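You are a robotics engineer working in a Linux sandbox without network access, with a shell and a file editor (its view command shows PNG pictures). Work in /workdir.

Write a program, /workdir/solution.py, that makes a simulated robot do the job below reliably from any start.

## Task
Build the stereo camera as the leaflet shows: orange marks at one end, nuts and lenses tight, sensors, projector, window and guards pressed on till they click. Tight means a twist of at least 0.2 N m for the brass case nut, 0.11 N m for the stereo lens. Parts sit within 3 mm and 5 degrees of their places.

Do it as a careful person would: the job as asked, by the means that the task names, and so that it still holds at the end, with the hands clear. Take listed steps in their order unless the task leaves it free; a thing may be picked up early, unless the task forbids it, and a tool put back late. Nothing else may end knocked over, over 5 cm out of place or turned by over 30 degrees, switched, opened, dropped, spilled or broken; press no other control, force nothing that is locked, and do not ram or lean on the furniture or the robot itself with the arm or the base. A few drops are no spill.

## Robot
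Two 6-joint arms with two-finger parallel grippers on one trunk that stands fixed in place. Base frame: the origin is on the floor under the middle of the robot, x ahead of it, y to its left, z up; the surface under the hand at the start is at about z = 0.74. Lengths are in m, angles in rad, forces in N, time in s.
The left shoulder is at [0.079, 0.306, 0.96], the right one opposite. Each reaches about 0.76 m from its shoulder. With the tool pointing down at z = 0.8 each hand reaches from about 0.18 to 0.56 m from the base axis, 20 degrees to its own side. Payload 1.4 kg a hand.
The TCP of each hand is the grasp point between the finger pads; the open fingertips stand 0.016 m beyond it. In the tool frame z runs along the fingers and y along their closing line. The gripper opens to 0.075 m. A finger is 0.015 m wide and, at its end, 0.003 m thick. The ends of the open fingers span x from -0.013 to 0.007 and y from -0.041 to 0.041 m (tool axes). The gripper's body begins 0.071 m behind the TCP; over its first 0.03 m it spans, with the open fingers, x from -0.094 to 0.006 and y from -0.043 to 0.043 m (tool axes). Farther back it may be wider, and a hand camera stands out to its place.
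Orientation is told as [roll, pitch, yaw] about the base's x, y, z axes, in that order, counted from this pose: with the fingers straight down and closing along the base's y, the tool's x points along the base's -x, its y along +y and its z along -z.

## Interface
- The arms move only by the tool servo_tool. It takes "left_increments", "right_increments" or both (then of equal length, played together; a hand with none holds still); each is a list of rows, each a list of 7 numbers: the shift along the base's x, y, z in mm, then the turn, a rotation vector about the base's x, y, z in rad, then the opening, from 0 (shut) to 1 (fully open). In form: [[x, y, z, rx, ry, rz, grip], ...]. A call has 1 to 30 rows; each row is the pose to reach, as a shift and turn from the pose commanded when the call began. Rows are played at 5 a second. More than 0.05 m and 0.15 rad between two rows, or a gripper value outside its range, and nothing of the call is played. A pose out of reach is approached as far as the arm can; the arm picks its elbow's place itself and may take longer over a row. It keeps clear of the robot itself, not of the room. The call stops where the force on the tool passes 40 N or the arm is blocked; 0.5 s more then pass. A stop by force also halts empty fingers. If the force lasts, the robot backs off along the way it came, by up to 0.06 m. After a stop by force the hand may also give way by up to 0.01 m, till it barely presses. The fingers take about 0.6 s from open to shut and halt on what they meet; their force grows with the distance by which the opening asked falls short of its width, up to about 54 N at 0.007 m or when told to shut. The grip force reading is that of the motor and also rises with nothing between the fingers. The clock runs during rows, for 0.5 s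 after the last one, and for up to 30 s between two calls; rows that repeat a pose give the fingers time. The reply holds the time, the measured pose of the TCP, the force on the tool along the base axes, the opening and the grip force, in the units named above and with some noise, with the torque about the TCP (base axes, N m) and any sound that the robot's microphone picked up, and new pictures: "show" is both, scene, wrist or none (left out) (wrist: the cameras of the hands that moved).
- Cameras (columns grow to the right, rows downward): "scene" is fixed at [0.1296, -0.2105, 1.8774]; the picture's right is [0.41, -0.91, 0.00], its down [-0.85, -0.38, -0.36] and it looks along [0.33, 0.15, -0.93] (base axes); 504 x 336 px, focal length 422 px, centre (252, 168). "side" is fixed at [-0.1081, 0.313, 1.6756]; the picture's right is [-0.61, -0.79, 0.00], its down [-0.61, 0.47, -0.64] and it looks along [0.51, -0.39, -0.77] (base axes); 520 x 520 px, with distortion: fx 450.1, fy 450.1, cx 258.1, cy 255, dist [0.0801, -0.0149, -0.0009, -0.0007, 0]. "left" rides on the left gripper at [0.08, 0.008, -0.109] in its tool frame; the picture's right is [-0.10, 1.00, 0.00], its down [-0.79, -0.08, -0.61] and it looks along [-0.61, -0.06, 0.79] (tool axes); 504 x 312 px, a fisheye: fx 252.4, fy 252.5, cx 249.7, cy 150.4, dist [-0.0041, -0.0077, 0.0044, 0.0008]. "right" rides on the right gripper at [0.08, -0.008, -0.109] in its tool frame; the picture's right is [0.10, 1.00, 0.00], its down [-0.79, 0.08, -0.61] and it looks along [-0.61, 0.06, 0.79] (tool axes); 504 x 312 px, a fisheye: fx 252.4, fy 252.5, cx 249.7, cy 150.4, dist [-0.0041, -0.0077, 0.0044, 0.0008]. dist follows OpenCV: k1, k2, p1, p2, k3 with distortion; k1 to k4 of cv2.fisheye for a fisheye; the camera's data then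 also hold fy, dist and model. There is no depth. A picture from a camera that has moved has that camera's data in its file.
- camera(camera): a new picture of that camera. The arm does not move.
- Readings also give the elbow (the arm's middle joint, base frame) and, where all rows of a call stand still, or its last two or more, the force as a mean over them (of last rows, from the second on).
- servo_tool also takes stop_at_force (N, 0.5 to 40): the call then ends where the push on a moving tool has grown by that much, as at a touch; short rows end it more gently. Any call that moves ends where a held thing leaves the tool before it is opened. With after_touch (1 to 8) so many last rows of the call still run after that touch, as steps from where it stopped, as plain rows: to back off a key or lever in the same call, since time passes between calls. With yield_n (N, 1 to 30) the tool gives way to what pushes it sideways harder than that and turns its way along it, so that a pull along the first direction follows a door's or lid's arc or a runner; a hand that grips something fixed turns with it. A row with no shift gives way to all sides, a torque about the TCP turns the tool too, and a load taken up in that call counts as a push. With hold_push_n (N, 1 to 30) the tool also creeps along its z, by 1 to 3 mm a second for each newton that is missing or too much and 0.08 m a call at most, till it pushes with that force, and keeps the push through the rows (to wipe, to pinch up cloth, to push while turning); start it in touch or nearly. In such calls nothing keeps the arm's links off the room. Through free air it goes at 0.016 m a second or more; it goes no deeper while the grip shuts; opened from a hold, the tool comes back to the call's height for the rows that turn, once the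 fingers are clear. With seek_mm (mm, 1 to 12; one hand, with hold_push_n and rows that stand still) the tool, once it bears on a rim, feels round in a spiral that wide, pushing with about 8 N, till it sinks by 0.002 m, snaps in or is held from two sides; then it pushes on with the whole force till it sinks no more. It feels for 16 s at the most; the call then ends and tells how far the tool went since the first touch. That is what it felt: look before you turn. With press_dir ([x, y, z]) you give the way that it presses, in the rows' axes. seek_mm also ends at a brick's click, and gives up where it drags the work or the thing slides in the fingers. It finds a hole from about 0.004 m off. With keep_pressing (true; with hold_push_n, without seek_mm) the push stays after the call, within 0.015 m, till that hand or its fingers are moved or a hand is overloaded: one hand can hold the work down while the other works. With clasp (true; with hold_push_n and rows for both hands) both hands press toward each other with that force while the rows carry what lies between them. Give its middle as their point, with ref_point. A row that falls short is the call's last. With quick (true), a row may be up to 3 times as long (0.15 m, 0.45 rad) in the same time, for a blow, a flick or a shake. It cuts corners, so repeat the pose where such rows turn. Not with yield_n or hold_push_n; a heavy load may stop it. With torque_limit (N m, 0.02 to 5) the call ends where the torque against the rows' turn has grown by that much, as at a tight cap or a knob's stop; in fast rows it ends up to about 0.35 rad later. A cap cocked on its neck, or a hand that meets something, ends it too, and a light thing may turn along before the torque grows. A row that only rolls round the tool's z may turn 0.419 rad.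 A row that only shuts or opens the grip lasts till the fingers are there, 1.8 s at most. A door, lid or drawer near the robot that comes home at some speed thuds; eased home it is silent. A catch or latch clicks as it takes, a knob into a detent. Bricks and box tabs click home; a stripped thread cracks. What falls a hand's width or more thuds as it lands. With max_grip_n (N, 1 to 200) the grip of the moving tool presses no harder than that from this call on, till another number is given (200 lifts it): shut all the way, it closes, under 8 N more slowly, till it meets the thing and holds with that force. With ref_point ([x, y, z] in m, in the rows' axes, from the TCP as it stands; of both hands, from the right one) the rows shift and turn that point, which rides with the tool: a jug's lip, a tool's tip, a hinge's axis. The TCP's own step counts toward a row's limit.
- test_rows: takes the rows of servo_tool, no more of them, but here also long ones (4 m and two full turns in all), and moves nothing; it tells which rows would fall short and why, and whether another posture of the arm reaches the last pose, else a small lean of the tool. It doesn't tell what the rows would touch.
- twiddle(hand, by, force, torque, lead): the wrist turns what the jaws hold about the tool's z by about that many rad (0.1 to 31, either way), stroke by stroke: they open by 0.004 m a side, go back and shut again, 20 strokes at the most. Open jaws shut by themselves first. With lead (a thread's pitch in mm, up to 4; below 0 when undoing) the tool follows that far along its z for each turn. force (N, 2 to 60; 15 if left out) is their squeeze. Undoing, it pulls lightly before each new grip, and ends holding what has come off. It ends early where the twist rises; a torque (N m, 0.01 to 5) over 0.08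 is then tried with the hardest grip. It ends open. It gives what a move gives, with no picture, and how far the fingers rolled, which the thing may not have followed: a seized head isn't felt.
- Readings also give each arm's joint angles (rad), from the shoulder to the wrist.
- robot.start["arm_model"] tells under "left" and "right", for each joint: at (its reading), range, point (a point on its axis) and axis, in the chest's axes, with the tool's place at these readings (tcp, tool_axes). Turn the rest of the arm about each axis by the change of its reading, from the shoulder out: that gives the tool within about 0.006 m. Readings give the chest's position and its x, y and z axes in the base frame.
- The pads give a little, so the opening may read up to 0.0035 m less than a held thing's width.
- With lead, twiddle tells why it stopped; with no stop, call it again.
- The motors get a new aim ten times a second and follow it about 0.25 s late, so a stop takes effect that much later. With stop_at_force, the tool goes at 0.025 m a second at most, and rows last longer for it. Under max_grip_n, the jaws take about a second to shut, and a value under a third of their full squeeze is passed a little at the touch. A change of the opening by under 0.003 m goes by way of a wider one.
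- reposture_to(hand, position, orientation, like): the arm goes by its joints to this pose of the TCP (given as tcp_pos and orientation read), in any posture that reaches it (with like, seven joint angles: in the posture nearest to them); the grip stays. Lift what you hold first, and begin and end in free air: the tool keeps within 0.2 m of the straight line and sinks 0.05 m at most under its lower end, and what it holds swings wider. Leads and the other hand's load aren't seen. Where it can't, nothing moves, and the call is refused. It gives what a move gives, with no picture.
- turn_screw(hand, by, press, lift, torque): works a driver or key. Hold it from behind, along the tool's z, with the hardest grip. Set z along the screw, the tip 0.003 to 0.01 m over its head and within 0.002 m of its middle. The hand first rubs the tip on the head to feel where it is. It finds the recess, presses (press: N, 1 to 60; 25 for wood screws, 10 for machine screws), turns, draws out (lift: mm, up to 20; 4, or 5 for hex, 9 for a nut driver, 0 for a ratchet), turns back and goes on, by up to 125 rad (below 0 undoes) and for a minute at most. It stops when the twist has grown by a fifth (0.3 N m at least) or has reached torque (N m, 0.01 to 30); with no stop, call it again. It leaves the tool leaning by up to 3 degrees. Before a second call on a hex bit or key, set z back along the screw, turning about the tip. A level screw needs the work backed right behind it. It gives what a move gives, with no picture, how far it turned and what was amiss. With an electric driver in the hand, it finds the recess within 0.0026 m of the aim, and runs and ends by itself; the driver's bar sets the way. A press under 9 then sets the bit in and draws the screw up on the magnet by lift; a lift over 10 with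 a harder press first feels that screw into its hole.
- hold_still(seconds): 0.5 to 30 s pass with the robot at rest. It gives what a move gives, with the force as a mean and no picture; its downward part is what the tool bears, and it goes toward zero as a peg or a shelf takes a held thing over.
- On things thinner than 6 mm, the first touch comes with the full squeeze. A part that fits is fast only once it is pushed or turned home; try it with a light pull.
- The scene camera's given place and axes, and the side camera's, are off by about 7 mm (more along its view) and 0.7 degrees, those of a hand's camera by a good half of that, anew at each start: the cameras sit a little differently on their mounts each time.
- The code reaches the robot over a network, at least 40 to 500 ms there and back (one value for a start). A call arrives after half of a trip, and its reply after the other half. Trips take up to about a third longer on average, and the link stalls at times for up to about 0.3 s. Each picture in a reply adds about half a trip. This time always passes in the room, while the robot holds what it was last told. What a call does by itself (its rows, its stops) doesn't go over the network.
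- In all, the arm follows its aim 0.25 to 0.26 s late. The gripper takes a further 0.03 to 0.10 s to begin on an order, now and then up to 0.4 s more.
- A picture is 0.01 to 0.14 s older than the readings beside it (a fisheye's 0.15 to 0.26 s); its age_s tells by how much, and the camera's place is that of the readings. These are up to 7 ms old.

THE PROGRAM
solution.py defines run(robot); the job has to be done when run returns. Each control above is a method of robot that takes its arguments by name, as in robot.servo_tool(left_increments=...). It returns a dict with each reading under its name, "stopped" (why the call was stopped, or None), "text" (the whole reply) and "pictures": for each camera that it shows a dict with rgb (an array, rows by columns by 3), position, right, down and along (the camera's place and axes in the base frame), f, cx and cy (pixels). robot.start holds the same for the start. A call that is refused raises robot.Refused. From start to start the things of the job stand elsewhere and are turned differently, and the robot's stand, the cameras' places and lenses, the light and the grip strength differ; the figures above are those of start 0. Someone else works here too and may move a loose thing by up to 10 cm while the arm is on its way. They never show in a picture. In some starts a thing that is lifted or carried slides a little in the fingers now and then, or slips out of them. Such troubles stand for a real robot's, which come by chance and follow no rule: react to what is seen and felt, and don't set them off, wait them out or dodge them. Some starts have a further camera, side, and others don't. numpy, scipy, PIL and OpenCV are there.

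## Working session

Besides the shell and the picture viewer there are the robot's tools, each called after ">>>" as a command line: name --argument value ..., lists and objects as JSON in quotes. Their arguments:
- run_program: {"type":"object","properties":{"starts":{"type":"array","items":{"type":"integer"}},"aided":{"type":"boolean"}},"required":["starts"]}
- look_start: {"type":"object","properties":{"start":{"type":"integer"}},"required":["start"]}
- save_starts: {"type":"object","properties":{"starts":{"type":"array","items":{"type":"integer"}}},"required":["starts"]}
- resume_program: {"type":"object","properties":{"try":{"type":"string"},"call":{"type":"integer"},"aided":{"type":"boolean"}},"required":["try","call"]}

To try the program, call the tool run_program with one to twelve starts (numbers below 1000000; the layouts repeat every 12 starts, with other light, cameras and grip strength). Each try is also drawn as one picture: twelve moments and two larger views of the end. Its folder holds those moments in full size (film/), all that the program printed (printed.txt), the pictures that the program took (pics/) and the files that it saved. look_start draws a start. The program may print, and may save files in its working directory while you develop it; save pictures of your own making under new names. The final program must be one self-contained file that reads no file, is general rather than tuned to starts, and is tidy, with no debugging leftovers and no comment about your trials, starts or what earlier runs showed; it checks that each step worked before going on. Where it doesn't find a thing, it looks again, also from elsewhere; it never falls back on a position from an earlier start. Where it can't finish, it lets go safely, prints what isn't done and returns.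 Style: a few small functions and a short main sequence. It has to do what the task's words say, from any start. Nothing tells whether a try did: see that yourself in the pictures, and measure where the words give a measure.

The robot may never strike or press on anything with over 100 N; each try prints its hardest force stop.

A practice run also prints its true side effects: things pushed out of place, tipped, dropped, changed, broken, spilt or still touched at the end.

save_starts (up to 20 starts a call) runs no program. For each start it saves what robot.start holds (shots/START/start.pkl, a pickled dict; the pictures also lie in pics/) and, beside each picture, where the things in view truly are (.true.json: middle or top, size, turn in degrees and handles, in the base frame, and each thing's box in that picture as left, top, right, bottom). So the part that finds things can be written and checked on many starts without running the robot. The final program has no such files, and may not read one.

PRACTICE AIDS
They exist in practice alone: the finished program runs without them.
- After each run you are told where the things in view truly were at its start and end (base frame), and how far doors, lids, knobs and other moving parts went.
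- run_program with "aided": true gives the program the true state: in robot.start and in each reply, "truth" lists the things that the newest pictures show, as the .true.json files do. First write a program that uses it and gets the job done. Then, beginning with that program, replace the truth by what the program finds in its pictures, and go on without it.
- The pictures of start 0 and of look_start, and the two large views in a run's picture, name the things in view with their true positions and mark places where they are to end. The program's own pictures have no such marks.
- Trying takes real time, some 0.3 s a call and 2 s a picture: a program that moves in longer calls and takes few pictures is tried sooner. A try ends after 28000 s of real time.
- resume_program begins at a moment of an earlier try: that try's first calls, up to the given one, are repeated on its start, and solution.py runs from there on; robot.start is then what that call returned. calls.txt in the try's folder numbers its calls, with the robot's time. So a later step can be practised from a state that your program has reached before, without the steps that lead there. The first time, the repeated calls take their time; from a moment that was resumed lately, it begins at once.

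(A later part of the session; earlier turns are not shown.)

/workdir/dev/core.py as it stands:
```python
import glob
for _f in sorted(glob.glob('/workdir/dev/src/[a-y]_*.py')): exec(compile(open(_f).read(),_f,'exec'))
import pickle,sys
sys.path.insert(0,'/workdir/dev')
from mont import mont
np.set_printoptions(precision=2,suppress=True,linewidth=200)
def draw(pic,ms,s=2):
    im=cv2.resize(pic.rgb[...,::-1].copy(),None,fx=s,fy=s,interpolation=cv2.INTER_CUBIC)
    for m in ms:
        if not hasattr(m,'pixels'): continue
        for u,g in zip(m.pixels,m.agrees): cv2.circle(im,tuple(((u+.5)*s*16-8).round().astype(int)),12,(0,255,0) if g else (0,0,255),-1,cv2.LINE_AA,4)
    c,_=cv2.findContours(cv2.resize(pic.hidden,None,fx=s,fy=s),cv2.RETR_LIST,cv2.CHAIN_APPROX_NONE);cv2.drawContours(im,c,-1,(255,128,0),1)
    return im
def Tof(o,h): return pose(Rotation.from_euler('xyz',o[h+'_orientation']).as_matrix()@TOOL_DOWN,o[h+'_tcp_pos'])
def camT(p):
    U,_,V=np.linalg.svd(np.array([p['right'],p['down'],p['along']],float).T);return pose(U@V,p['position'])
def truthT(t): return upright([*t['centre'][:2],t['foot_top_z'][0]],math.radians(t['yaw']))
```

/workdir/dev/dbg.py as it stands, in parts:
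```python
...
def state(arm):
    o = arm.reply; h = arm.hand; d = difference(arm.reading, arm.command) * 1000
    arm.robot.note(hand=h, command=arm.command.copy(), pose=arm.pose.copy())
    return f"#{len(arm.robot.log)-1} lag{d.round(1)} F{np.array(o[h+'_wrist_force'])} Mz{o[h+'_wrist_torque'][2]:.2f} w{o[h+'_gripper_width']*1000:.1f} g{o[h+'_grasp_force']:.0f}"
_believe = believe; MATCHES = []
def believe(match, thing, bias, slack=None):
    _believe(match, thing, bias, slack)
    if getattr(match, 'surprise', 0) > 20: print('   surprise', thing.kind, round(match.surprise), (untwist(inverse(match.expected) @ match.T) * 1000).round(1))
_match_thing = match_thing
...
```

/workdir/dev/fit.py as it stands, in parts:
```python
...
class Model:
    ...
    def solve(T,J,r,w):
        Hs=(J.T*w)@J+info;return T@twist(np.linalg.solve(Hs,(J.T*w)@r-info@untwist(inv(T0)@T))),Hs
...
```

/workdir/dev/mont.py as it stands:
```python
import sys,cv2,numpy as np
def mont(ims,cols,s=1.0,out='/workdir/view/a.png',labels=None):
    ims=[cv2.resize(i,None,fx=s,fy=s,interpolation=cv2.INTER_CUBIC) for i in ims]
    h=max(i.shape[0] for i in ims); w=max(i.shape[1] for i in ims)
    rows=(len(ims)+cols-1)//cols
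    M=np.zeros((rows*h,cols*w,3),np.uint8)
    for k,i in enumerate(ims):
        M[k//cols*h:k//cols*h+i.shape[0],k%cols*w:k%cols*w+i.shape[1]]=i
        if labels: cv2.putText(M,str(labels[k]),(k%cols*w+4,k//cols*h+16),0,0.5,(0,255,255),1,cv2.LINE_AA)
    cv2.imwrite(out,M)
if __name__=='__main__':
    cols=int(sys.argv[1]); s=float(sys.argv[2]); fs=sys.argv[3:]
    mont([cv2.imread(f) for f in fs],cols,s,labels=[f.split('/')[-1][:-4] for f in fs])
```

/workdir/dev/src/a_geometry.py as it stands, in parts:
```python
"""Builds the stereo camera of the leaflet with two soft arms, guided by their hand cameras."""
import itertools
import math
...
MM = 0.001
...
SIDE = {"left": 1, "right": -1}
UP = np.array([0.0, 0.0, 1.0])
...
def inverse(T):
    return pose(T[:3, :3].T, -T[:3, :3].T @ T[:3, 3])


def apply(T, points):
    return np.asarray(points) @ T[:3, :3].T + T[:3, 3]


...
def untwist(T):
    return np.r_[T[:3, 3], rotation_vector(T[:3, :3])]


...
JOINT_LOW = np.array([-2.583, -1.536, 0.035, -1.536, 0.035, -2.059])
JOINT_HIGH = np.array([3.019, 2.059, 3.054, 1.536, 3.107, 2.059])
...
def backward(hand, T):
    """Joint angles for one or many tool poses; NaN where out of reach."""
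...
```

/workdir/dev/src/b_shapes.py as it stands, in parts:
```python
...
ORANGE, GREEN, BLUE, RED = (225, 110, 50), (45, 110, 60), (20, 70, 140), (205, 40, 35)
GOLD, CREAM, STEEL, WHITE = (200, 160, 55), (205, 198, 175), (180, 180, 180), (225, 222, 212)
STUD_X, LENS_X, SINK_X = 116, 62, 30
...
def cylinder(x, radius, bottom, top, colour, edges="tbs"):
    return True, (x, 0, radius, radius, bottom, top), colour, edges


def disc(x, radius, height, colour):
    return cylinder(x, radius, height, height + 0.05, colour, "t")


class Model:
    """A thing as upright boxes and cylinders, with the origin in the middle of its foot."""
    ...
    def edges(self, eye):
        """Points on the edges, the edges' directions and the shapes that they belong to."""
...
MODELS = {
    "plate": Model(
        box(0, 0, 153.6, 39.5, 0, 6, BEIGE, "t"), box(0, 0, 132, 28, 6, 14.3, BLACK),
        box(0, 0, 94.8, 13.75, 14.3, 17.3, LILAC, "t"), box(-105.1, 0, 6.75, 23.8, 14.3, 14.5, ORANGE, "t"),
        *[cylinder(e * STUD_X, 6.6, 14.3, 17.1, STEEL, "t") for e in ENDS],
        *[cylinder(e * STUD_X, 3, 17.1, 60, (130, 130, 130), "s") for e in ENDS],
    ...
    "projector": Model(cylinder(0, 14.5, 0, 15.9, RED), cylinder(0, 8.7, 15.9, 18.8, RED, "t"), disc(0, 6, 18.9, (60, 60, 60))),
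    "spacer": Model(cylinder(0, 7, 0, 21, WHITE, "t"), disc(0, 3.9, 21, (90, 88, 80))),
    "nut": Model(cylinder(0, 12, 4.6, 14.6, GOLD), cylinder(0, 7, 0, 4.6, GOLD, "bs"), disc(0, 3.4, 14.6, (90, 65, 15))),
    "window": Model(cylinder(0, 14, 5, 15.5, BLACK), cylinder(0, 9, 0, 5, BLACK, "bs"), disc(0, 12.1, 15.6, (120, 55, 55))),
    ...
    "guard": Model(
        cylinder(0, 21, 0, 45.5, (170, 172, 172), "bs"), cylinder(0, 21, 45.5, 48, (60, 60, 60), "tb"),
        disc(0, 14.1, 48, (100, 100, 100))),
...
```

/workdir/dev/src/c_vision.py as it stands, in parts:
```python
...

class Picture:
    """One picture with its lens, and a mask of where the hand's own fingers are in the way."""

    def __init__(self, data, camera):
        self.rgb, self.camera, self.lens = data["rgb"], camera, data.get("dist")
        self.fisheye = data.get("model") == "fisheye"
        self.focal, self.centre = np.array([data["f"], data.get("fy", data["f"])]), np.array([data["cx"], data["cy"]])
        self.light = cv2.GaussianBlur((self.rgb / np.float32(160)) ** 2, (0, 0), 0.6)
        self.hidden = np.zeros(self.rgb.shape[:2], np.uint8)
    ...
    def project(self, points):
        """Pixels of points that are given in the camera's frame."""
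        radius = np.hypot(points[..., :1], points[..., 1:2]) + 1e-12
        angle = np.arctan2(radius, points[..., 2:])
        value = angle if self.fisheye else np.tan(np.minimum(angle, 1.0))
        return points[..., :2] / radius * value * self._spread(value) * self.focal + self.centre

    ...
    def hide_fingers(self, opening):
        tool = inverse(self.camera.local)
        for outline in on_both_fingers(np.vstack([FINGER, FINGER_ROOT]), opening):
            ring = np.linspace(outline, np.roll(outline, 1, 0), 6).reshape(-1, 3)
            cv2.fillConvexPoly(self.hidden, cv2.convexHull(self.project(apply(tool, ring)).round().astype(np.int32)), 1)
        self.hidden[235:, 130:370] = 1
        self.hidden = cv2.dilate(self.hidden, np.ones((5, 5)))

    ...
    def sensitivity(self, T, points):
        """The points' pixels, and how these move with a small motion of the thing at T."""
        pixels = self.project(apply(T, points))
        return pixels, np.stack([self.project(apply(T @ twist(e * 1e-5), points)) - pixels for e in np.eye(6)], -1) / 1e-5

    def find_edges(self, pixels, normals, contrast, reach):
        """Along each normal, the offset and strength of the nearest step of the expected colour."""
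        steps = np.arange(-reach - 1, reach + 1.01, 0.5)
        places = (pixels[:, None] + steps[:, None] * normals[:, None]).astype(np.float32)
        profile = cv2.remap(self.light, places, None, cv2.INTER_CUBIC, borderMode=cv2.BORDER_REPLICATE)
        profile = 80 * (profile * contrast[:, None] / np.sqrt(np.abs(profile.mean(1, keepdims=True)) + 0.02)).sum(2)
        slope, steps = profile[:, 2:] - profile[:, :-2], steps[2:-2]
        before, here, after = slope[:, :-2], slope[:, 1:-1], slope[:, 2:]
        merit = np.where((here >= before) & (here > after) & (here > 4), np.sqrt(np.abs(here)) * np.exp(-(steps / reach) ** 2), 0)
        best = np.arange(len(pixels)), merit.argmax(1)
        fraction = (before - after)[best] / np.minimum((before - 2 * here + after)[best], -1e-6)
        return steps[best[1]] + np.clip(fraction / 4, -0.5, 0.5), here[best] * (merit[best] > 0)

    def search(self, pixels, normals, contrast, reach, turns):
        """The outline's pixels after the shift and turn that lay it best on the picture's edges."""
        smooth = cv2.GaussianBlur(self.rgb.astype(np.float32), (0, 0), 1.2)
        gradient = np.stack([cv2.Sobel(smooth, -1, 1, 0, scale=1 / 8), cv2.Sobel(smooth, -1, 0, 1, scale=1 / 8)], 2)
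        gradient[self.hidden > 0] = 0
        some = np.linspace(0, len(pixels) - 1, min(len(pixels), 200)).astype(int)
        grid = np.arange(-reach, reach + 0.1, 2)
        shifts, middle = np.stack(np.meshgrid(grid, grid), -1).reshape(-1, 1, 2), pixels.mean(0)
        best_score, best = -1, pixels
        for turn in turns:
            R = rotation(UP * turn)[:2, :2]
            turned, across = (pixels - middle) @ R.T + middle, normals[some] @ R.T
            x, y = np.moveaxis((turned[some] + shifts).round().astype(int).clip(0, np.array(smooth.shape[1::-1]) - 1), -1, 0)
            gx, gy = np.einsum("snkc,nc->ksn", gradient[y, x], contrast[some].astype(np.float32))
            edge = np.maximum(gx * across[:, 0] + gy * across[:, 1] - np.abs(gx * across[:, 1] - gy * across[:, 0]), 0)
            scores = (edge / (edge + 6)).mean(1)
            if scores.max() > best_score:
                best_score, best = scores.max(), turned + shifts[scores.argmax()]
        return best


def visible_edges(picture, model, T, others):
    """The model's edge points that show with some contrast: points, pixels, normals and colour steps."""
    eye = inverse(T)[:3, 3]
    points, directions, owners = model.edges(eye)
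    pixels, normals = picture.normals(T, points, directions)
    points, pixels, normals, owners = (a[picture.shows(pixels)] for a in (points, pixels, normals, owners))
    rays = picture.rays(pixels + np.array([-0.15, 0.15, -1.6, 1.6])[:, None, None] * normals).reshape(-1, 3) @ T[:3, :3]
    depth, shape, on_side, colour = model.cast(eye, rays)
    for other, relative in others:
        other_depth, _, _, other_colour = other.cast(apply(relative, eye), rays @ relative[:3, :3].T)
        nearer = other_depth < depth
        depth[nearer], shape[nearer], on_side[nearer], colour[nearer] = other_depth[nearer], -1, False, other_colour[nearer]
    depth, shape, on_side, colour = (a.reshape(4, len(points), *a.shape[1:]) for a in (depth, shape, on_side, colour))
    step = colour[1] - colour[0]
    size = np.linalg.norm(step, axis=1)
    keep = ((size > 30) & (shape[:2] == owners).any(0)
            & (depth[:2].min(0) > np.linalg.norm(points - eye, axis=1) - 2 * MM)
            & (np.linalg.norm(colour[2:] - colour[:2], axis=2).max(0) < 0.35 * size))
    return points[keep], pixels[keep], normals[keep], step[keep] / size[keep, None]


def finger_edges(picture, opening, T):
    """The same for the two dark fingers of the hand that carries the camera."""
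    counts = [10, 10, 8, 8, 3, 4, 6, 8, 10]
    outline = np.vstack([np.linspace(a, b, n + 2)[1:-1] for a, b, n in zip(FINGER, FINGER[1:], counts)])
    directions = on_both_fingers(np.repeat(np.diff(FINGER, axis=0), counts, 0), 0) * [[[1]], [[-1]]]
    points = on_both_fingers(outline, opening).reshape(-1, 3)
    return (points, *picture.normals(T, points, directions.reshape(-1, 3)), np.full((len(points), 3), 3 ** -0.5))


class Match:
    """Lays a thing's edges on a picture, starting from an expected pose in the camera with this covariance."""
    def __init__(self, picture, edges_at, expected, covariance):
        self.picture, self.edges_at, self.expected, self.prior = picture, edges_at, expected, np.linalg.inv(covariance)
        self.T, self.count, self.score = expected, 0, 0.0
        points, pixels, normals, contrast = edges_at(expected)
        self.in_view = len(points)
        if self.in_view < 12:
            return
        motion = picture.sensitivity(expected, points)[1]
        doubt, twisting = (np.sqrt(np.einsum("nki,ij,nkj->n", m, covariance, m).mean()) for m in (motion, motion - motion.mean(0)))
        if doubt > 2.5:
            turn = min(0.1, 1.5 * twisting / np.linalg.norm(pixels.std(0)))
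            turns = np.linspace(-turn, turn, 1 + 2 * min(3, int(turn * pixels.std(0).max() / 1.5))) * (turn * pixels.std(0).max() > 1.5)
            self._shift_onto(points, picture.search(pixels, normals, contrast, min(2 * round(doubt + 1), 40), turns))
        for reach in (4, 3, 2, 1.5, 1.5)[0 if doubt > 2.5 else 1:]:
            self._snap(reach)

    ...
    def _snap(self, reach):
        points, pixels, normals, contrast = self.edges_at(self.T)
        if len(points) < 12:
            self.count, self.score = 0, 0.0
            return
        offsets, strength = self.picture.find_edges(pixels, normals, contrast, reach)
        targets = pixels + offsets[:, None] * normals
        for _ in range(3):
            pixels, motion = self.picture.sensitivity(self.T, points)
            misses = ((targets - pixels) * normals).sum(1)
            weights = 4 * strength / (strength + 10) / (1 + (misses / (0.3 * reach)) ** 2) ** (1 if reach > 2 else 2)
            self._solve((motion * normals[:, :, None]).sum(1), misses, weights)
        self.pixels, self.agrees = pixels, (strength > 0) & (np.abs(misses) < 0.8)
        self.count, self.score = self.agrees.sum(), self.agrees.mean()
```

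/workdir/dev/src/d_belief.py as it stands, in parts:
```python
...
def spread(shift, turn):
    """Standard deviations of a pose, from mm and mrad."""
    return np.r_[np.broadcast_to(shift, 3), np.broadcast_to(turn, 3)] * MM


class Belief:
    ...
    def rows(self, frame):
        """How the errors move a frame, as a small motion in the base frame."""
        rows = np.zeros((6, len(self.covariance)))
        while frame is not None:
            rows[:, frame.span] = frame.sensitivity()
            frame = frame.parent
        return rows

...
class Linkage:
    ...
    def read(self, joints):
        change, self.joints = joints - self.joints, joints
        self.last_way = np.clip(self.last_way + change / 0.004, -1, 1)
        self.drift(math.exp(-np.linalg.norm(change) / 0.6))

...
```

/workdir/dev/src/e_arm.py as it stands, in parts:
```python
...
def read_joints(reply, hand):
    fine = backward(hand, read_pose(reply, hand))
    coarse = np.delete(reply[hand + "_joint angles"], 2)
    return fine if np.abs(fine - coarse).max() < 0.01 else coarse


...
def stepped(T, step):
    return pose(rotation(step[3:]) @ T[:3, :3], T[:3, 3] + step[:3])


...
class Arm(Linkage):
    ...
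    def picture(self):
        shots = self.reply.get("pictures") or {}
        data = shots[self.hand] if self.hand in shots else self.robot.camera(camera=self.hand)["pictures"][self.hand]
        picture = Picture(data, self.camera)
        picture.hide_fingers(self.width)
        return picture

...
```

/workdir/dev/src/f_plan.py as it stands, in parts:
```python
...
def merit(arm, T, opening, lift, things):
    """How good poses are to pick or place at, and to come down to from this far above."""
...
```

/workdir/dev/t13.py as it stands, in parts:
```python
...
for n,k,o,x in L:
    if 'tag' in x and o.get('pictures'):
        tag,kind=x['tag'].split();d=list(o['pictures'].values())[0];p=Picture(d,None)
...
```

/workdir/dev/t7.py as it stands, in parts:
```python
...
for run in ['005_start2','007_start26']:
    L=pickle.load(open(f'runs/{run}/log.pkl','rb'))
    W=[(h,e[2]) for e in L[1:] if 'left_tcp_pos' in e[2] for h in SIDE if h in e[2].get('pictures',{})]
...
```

```bash
cd /workdir; cat > dev/t15.py <<'E'
exec(open('/workdir/dev/core.py').read())
L=pickle.load(open(f'runs/{sys.argv[1]}/log.pkl','rb'));cmd={h:Tof(L[0][2],h) for h in SIDE};h='right'
for i,(n,k,o,x) in enumerate(L):
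    if h+'_increments' in k:
        R=[stepped(cmd[h],np.array(r[:6])*[MM,MM,MM,1,1,1]) for r in k[h+'_increments']];cmd[h]=R[-1];Q=backward(h,np.array(R))
        if 99<i<116: print(i,len(R),'q',Q[-1],'spare',np.minimum(Q-JOINT_LOW,JOINT_HIGH-Q).min(0),'lag',((Q[-1]-read_joints(o,h))*1000).round(0))
E
python dev/t15.py 012_start1
```

```text
100 14 q [0.5  0.22 2.1  0.4  1.55 0.  ] spare [2.51 1.74 0.94 1.12 1.51 2.05] lag [ 0.  2. -0. -3. -2.  1.]
101 2 q [0.53 0.16 2.17 0.39 1.57 0.03] spare [2.48 1.69 0.88 1.14 1.53 2.03] lag [ 1. -2.  5. -9. -1.  3.]
102 14 q [0.53 0.16 2.17 0.39 1.57 0.03] spare [2.48 1.68 0.86 1.13 1.52 2.02] lag [ 1.  2. -2. -3.  5.  1.]
103 2 q [0.53 0.16 2.17 0.39 1.57 0.03] spare [2.48 1.69 0.88 1.15 1.53 2.03] lag [ 1.  2. -2. -3.  5.  1.]
104 21 q [ 0.31  0.54  2.43 -1.68  0.51  0.11] spare [ 2.47  1.49  0.48 -0.14  0.47  1.74] lag [  -9.   74.  -13. -155.  -16.   85.]
106 8 q [ 0.39  0.18  2.11 -0.11  0.7  -0.6 ] spare [2.63 1.66 0.63 0.21 0.47 1.46] lag [-11.   4.  20. -63. -37.  18.]
109 14 q [ 0.51  0.31  2.17  0.24  1.55 -0.  ] spare [2.49 1.65 0.82 1.3  0.73 1.45] lag [ -8. -18.  50. -73.  -8.  -3.]
110 9 q [ 0.51  0.45  2.24  0.03  1.55 -0.  ] spare [2.51 1.6  0.82 1.33 1.52 2.06] lag [ -7. -10.  53. -82.  -8.  -3.]
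111 2 q [ 0.51  0.45  2.24  0.03  1.55 -0.  ] spare [2.51 1.6  0.82 1.5  1.52 2.06] lag [ -6.  -9.  49. -76.  -8.  -3.]
112 4 q [0.51 0.31 2.11 0.34 1.56 0.  ] spare [2.51 1.65 0.84 1.19 1.52 2.06] lag [  1. -27.  44. -63.  -3.   3.]
113 12 q [-0.57 -0.09  2.12  0.96  1.52 -0.14] spare [2.02 1.42 0.78 0.57 1.49 1.92] lag [-15. -29.  31. -36. -16. -11.]
114 9 q [-0.28  0.07  2.41  0.24  1.53 -0.08] spare [2.05 1.48 0.65 0.6  1.49 1.93] lag [ -2. -19.  49. -63. -10.  -1.]
115 5 q [-0.28  0.14  2.45  0.13  1.53 -0.08] spare [2.3  1.64 0.61 1.35 1.5  1.98] lag [ -4. -12.  48. -73. -11.   2.]
```

```bash
cd /workdir; cat > dev/t16.py <<'E'
exec(open('/workdir/dev/core.py').read())
L=pickle.load(open(f'runs/{sys.argv[1]}/log.pkl','rb'));rows={}
for i,(n,k,o,x) in enumerate(L):
    for m in x.get('matches',[]):
        if m['kind'] in('plate','board','shell') or m['pixels'] is None or np.linalg.norm(m['T'][:3,3])>.19: continue
        p=Picture(o['pictures'][m['hand']],None);u=p.project(apply(m['expected'],UP*MODELS[m['kind']].height/2))
        if abs(u[0]-252)>40: continue
        class M: pixels=m['pixels'];agrees=m['agrees']
        im=cv2.getRectSubPix(draw(p,[M],3),(270,270),tuple(map(float,u*3)));cv2.putText(im,f"{i} {m['score']:.2f} {m['count']} {(np.linalg.norm(m['T'][:3,3])-np.linalg.norm(m['expected'][:3,3]))*1000:.1f}",(3,15),0,.5,(0,255,255))
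        rows.setdefault(m['kind'],[]).append(im)
ims=[]
for k in sys.argv[2:]: ims+=(rows[k]+[np.zeros((270,270,3),np.uint8)]*5)[:5]
mont(ims,5)
E
python dev/t16.py 012_start1 nut spacer window lens guard
```

```text
(no output)
```

View /workdir/view/a.png

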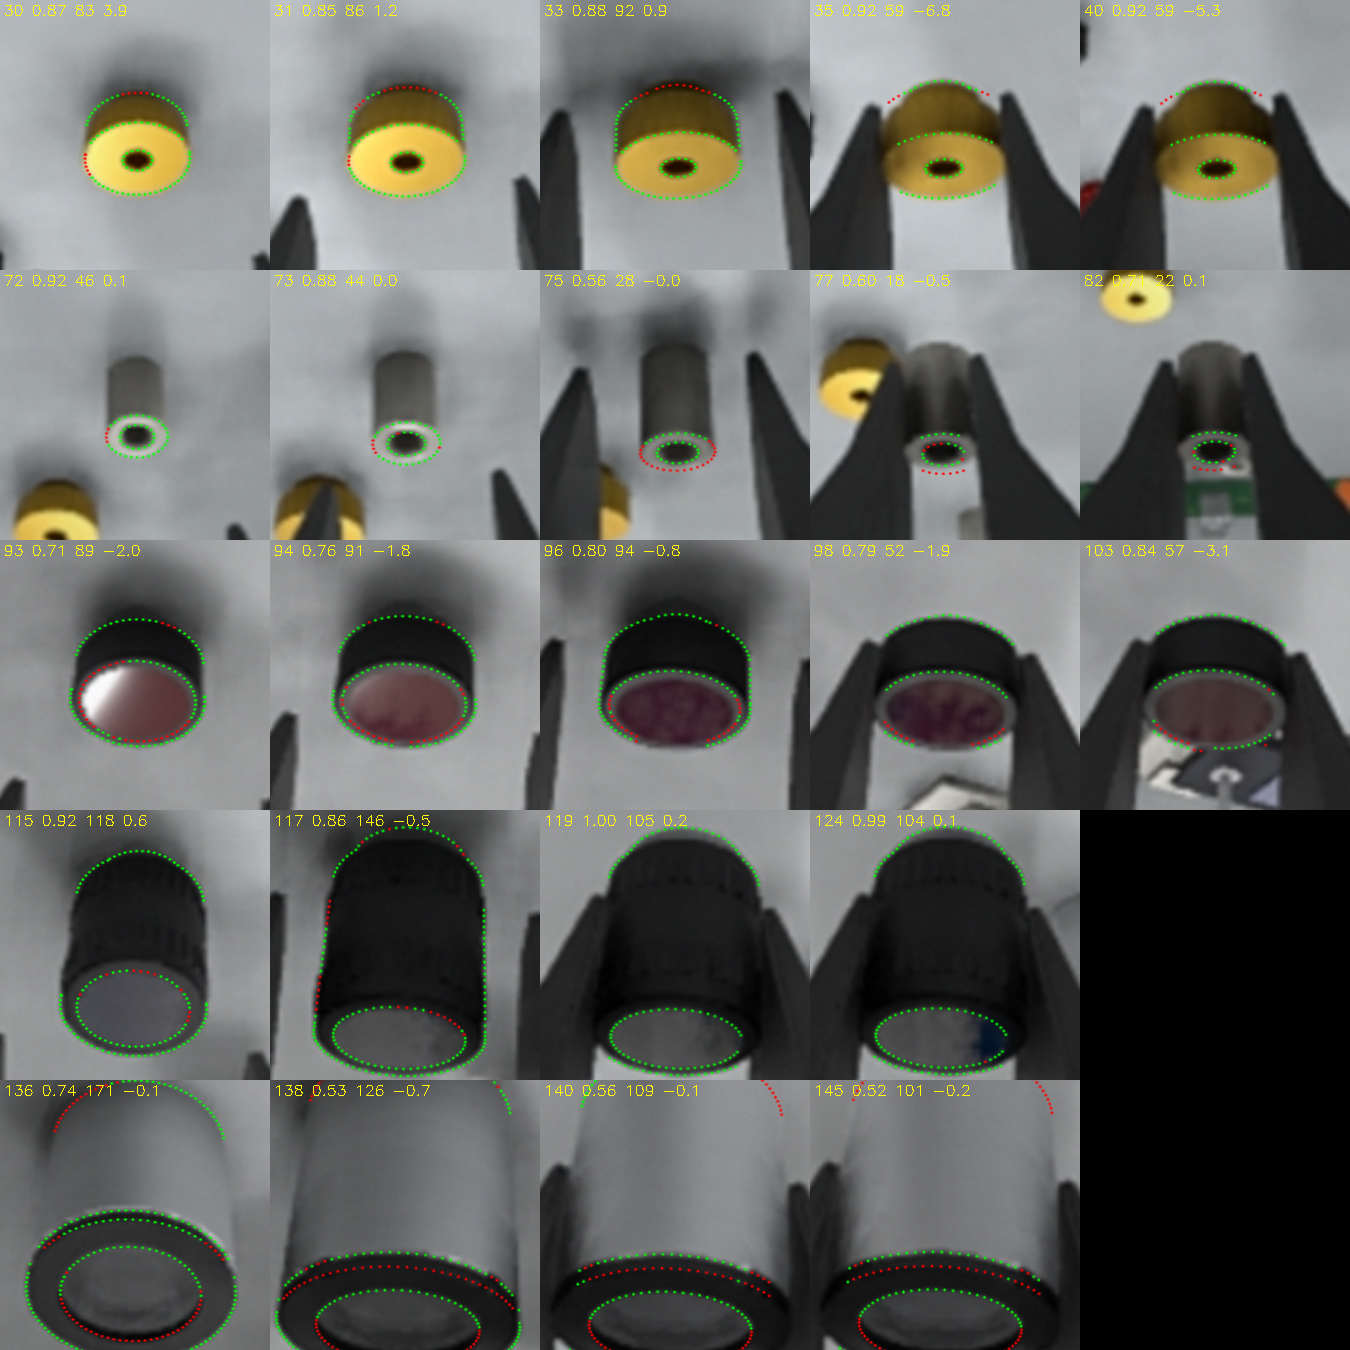

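```bash
cd /workdir; python - <<'E'
s=open('dev/src/c_vision.py').read()
s=s.replace('''class Picture:''','''# Edge points of a model, their pixels and normals, the colour step across them, and whether that may be reversed.
Edges = collections.namedtuple("Edges", "points pixels normals contrast either_way")


class Picture:''',1)
s=s.replace('''    def find_edges(self, pixels, normals, contrast, reach):''','''    def find_edges(self, edges, reach):''')
s=s.replace('''        places = (pixels[:, None] + steps[:, None] * normals[:, None]).astype(np.float32)''','''        places = (edges.pixels[:, None] + steps[:, None] * edges.normals[:, None]).astype(np.float32)''')
s=s.replace('''(profile * contrast[:, None] / np.sqrt(np.abs(profile.mean(1, keepdims=True)) + 0.02)).sum(2)
        slope, steps = profile[:, 2:] - profile[:, :-2], steps[2:-2]
''','''(profile * edges.contrast[:, None] / np.sqrt(np.abs(profile.mean((1, 2), keepdims=True)) + 0.02)).sum(2)
        slope, steps = profile[:, 2:] - profile[:, :-2], steps[2:-2]
        slope[edges.either_way] = np.abs(slope[edges.either_way])
''')
s=s.replace("best = np.arange(len(pixels)), merit.argmax(1)","best = np.arange(len(merit)), merit.argmax(1)")
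s=s.replace('''    def search(self, pixels, normals, contrast, reach, turns):
        """The outline's pixels after the shift and turn that lay it best on the picture's edges."""
''','''    def search(self, edges, reach, turns):
        """The edges' pixels after the shift and turn that lay them best on the picture."""
        _, pixels, normals, contrast, either_way = edges
''')
s=s.replace('''            edge = np.maximum(gx * across[:, 0] + gy * across[:, 1] - np.abs(gx * across[:, 1] - gy * across[:, 0]), 0)
''','''            edge = gx * across[:, 0] + gy * across[:, 1]
            edge = np.maximum(np.where(either_way[some], np.abs(edge), edge) - np.abs(gx * across[:, 1] - gy * across[:, 0]), 0)
''')
s=s.replace('''    """The model's edge points that show with some contrast: points, pixels, normals and colour steps."""''','''    """The model's edges that show with some contrast when it is at T in the camera's frame."""''')
s=s.replace('''    return points[keep], pixels[keep], normals[keep], step[keep] / size[keep, None]''','''    hue = step[keep] - 0.5 * step[keep].mean(1, keepdims=True)
    return Edges(points[keep], pixels[keep], normals[keep], hue / np.linalg.norm(hue, axis=1, keepdims=True), size[keep] < 100)''')
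s=s.replace('''    return (points, *picture.normals(T, points, directions.reshape(-1, 3)), np.full((len(points), 3), 3 ** -0.5))''','''    pixels, normals = picture.normals(T, points, directions.reshape(-1, 3))
    return Edges(points, pixels, normals, np.full(points.shape, 3 ** -0.5), np.zeros(len(points), bool))''')
s=s.replace('''        points, pixels, normals, contrast = edges_at(expected)
''','''        edges = edges_at(expected)
        points, pixels = edges[:2]
''')
s=s.replace("picture.search(pixels, normals, contrast, min(","picture.search(edges, min(")
s=s.replace('''        points, pixels, normals, contrast = self.edges_at(self.T)
''','''        edges = self.edges_at(self.T)
        points, pixels, normals = edges[:3]
''')
s=s.replace("self.picture.find_edges(pixels, normals, contrast, reach)","self.picture.find_edges(edges, reach)")
open('dev/src/c_vision.py','w').write(s)
s=open('dev/src/a_geometry.py').read().replace("import itertools","import collections\nimport itertools");open('dev/src/a_geometry.py','w').write(s)
s=open('dev/src/b_shapes.py').read()
s=s.replace('''Model(cylinder(0, 7, 0, 21, WHITE, "t"), disc(0, 3.9, 21, (90, 88, 80)))''','''Model(cylinder(0, 6.8, 0, 21, WHITE), disc(0, 3.7, 21, (70, 68, 60)))''').replace("(225, 222, 212)","(200, 200, 195)")
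s=s.replace("cylinder(0, 12, 4.6, 14.6, GOLD), cylinder(0, 7, 0, 4.6, GOLD","cylinder(0, 12, 6, 14.6, GOLD), cylinder(0, 8, 0, 6, GOLD")
s=s.replace("(170, 172, 172)","(200, 200, 200)")
open('dev/src/b_shapes.py','w').write(s)
E
cat > dev/ba2.py <<'E'
exec(open('/workdir/dev/core.py').read())
import copy
def views_of(runs,kind,dmax):
    V=[]
    for run in runs:
        L=pickle.load(open(f'runs/{run}/log.pkl','rb'))
        for i,(n,k,o,x) in enumerate(L):
            for m in x.get('matches',[]):
                if m['kind']!=kind or m['pixels'] is None or np.linalg.norm(m['T'][:3,3])>dmax or m['hand']=='scene' or m['score']<.4: continue
                h=m['hand'];d=o['pictures'][h]
                class C: local=m.get('mount',inverse(Tof(o,h))@camT(d))
                p=Picture(d,C);p.hide_fingers(o[h+'_gripper_width']);V.append(dict(p=p,T0=m['expected'],T=m['expected'].copy(),held=m['held'],i=i,others=[(MODELS[a],b) for a,b in m.get('others',[])]))
    return V
def refine(kind,V,sig=(.7,6),fixed=()):
    M=MODELS[kind];S=[[bool(M.round[i]),list(np.r_[M.middle[i],M.half[i],M.heights[i]]/MM),M.colour[i],M.edge_kinds[i]] for i in range(len(M.round))]
    n=len(S);x0=np.array([s[1] for s in S]);x=x0.copy()
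    cov=np.diag(spread(*sig)**2)
    for it in range(6):
        M=Model(*[(s[0],x[i],s[2],s[3]) for i,s in enumerate(S)]);H=np.eye(4*n)/1.5**2;b=-H@(x-x0)[:,2:].ravel();sc=[]
        for v in V:
            p=v['p'];m=Match(p,lambda T:visible_edges(p,M,T,v['others']),v['T0'],cov);v['m']=m
            if m.count<15: continue
            sc.append(m.score);e=visible_edges(p,M,m.T,v['others']);off,st=p.find_edges(e,2.5 if it<2 else 1.5);w=4*st/(st+10)/(1+(off/(.8 if it<2 else .45))**2)**2
            P,_,own=M.edges(inverse(m.T)[:3,3]);own=own[np.abs(e.points[:,None]-P).sum(2).argmin(1)]
            J=(p.sensitivity(m.T,e.points)[1]*e.normals[:,:,None]).sum(1);D=np.zeros((len(own),4*n))
            for j,i in enumerate(own):
                r=e.points[j,:2]-M.middle[i];z=e.points[j,2]
                if M.round[i]: D[j,4*i]=J[j,:2]@r/np.linalg.norm(r)*MM
                else:
                    for a in (0,1):
                        if abs(abs(r[a])-M.half[i,a])<1e-6: D[j,4*i+a]=J[j,a]*np.sign(r[a])*MM
                for a in (0,1):
                    if abs(z-M.heights[i,a])<1e-7 and z>1e-6: D[j,4*i+2+a]=J[j,2]*MM
            A=(J.T*w)@J+np.linalg.inv(cov);g=(J.T*w)@off-np.linalg.inv(cov)@untwist(inverse(v['T0'])@m.T);C=(D.T*w)@J
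            H+=(D.T*w)@D-C@np.linalg.solve(A,C.T);b+=(D.T*w)@off-C@np.linalg.solve(A,g)
        for f in fixed: H[f,f]+=1e6
        x[:,2:]+=np.linalg.solve(H,b).reshape(n,4);sd=np.sqrt(np.diag(np.linalg.inv(H))).reshape(n,4)
        for i in range(n):
            if S[i][0]: x[i,3]=x[i,2]
            if x0[i,5]-x0[i,4]<.3: x[i,4]=x[i,5]-.05
    print(kind,len(V),'score',np.mean(sc).round(2),'depth shift held',np.array([(np.linalg.norm(v['m'].T[:3,3])-np.linalg.norm(v['T0'][:3,3]))*1000 for v in V if v['held']]).round(1)[:12])
    for i in range(n): print('   ',x0[i,2:],'->',x[i,2:],'+-',sd[i])
    return M
if __name__=='__main__':
    for kind in sys.argv[2:]: refine(kind,views_of(sys.argv[1].split(','),kind,.24 if kind not in('board','shell','plate') else .3))
E
python dev/ba2.py 012_start1 nut spacer window lens guard projector sensor
```

```text
nut 22 score 0.88 depth shift held [-0.3  0.1]
    [12.  12.   6.  14.6] -> [11.73 11.73  5.31 14.74] +- [0.03 1.5  0.17 0.14]
    [8. 8. 0. 6.] -> [8.31 8.31 0.   6.  ] +- [0.13 1.5  1.5  1.5 ]
    [ 3.4   3.4  14.6  14.65] -> [ 3.4   3.4  14.6  14.65] +- [1.5 1.5 1.5 1.5]
spacer 16 score 0.89 depth shift held [-0.  -0.2]
    [ 6.8  6.8  0.  21. ] -> [ 6.9   6.9   0.   20.79] +- [0.02 1.5  1.5  0.07]
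    [ 3.7   3.7  21.   21.05] -> [ 3.7   3.7  21.   21.05] +- [1.5 1.5 1.5 1.5]
window 5 score 0.91 depth shift held [0.1 0.2]
    [14.  14.   5.  15.5] -> [14.03 14.03  4.78 16.  ] +- [0.06 1.5  0.38 0.36]
    [9. 9. 0. 5.] -> [8.66 8.66 0.   5.  ] +- [0.47 1.5  1.5  1.5 ]
    [12.1  12.1  15.6  15.65] -> [12.1  12.1  15.6  15.65] +- [1.5 1.5 1.5 1.5]
lens 12 score 0.85 depth shift held [0.1 0.1]
    [14.8 14.8  6.  39. ] -> [14.76 14.76  5.72 38.95] +- [0.04 1.5  0.19 0.15]
    [11.5 11.5  0.   6. ] -> [11.46 11.46  0.    6.  ] +- [0.15 1.5  1.5  1.5 ]
    [11.4  11.4  39.1  39.15] -> [11.25 11.25 39.42 39.47] +- [0.04 1.5  1.5  0.16]
guard 5 score 0.82 depth shift held [0.2 0.2]
    [21.  21.   0.  45.5] -> [20.89 20.89  0.   45.5 ] +- [0.14 1.5  1.5  1.5 ]
    [21.  21.  45.5 48. ] -> [21.02 21.02 46.02 48.27] +- [0.07 1.5  0.35 0.2 ]
    [14.1  14.1  48.   48.05] -> [14.57 14.57 48.47 48.52] +- [0.05 1.5  1.5  0.2 ]
projector 5 score 0.94 depth shift held [ 0.1 -0.2]
    [14.5 14.5  0.  15.9] -> [14.27 14.27  0.   16.11] +- [0.05 1.5  1.5  0.09]
    [ 8.7  8.7 15.9 18.8] -> [ 8.18  8.18 15.9  18.61] +- [0.24 1.5  1.5  0.23]
    [ 6.    6.   18.9  18.95] -> [ 5.92  5.92 19.15 19.2 ] +- [0.04 1.5  1.5  0.09]
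sensor 17 score 0.99 depth shift held [0.6 0.3]
    [14.  14.   0.  14.4] -> [13.81 13.66  0.   14.49] +- [0.03 0.04 1.5  0.08]
    [ 8.9  8.9 14.4 16.2] -> [ 8.94  8.99 14.4  16.05] +- [0.04 0.06 1.5  0.06]
    [ 6.6  6.6 16.2 16.4] -> [ 6.47  6.5  16.12 16.17] +- [0.04 0.05 1.5  0.07]
```

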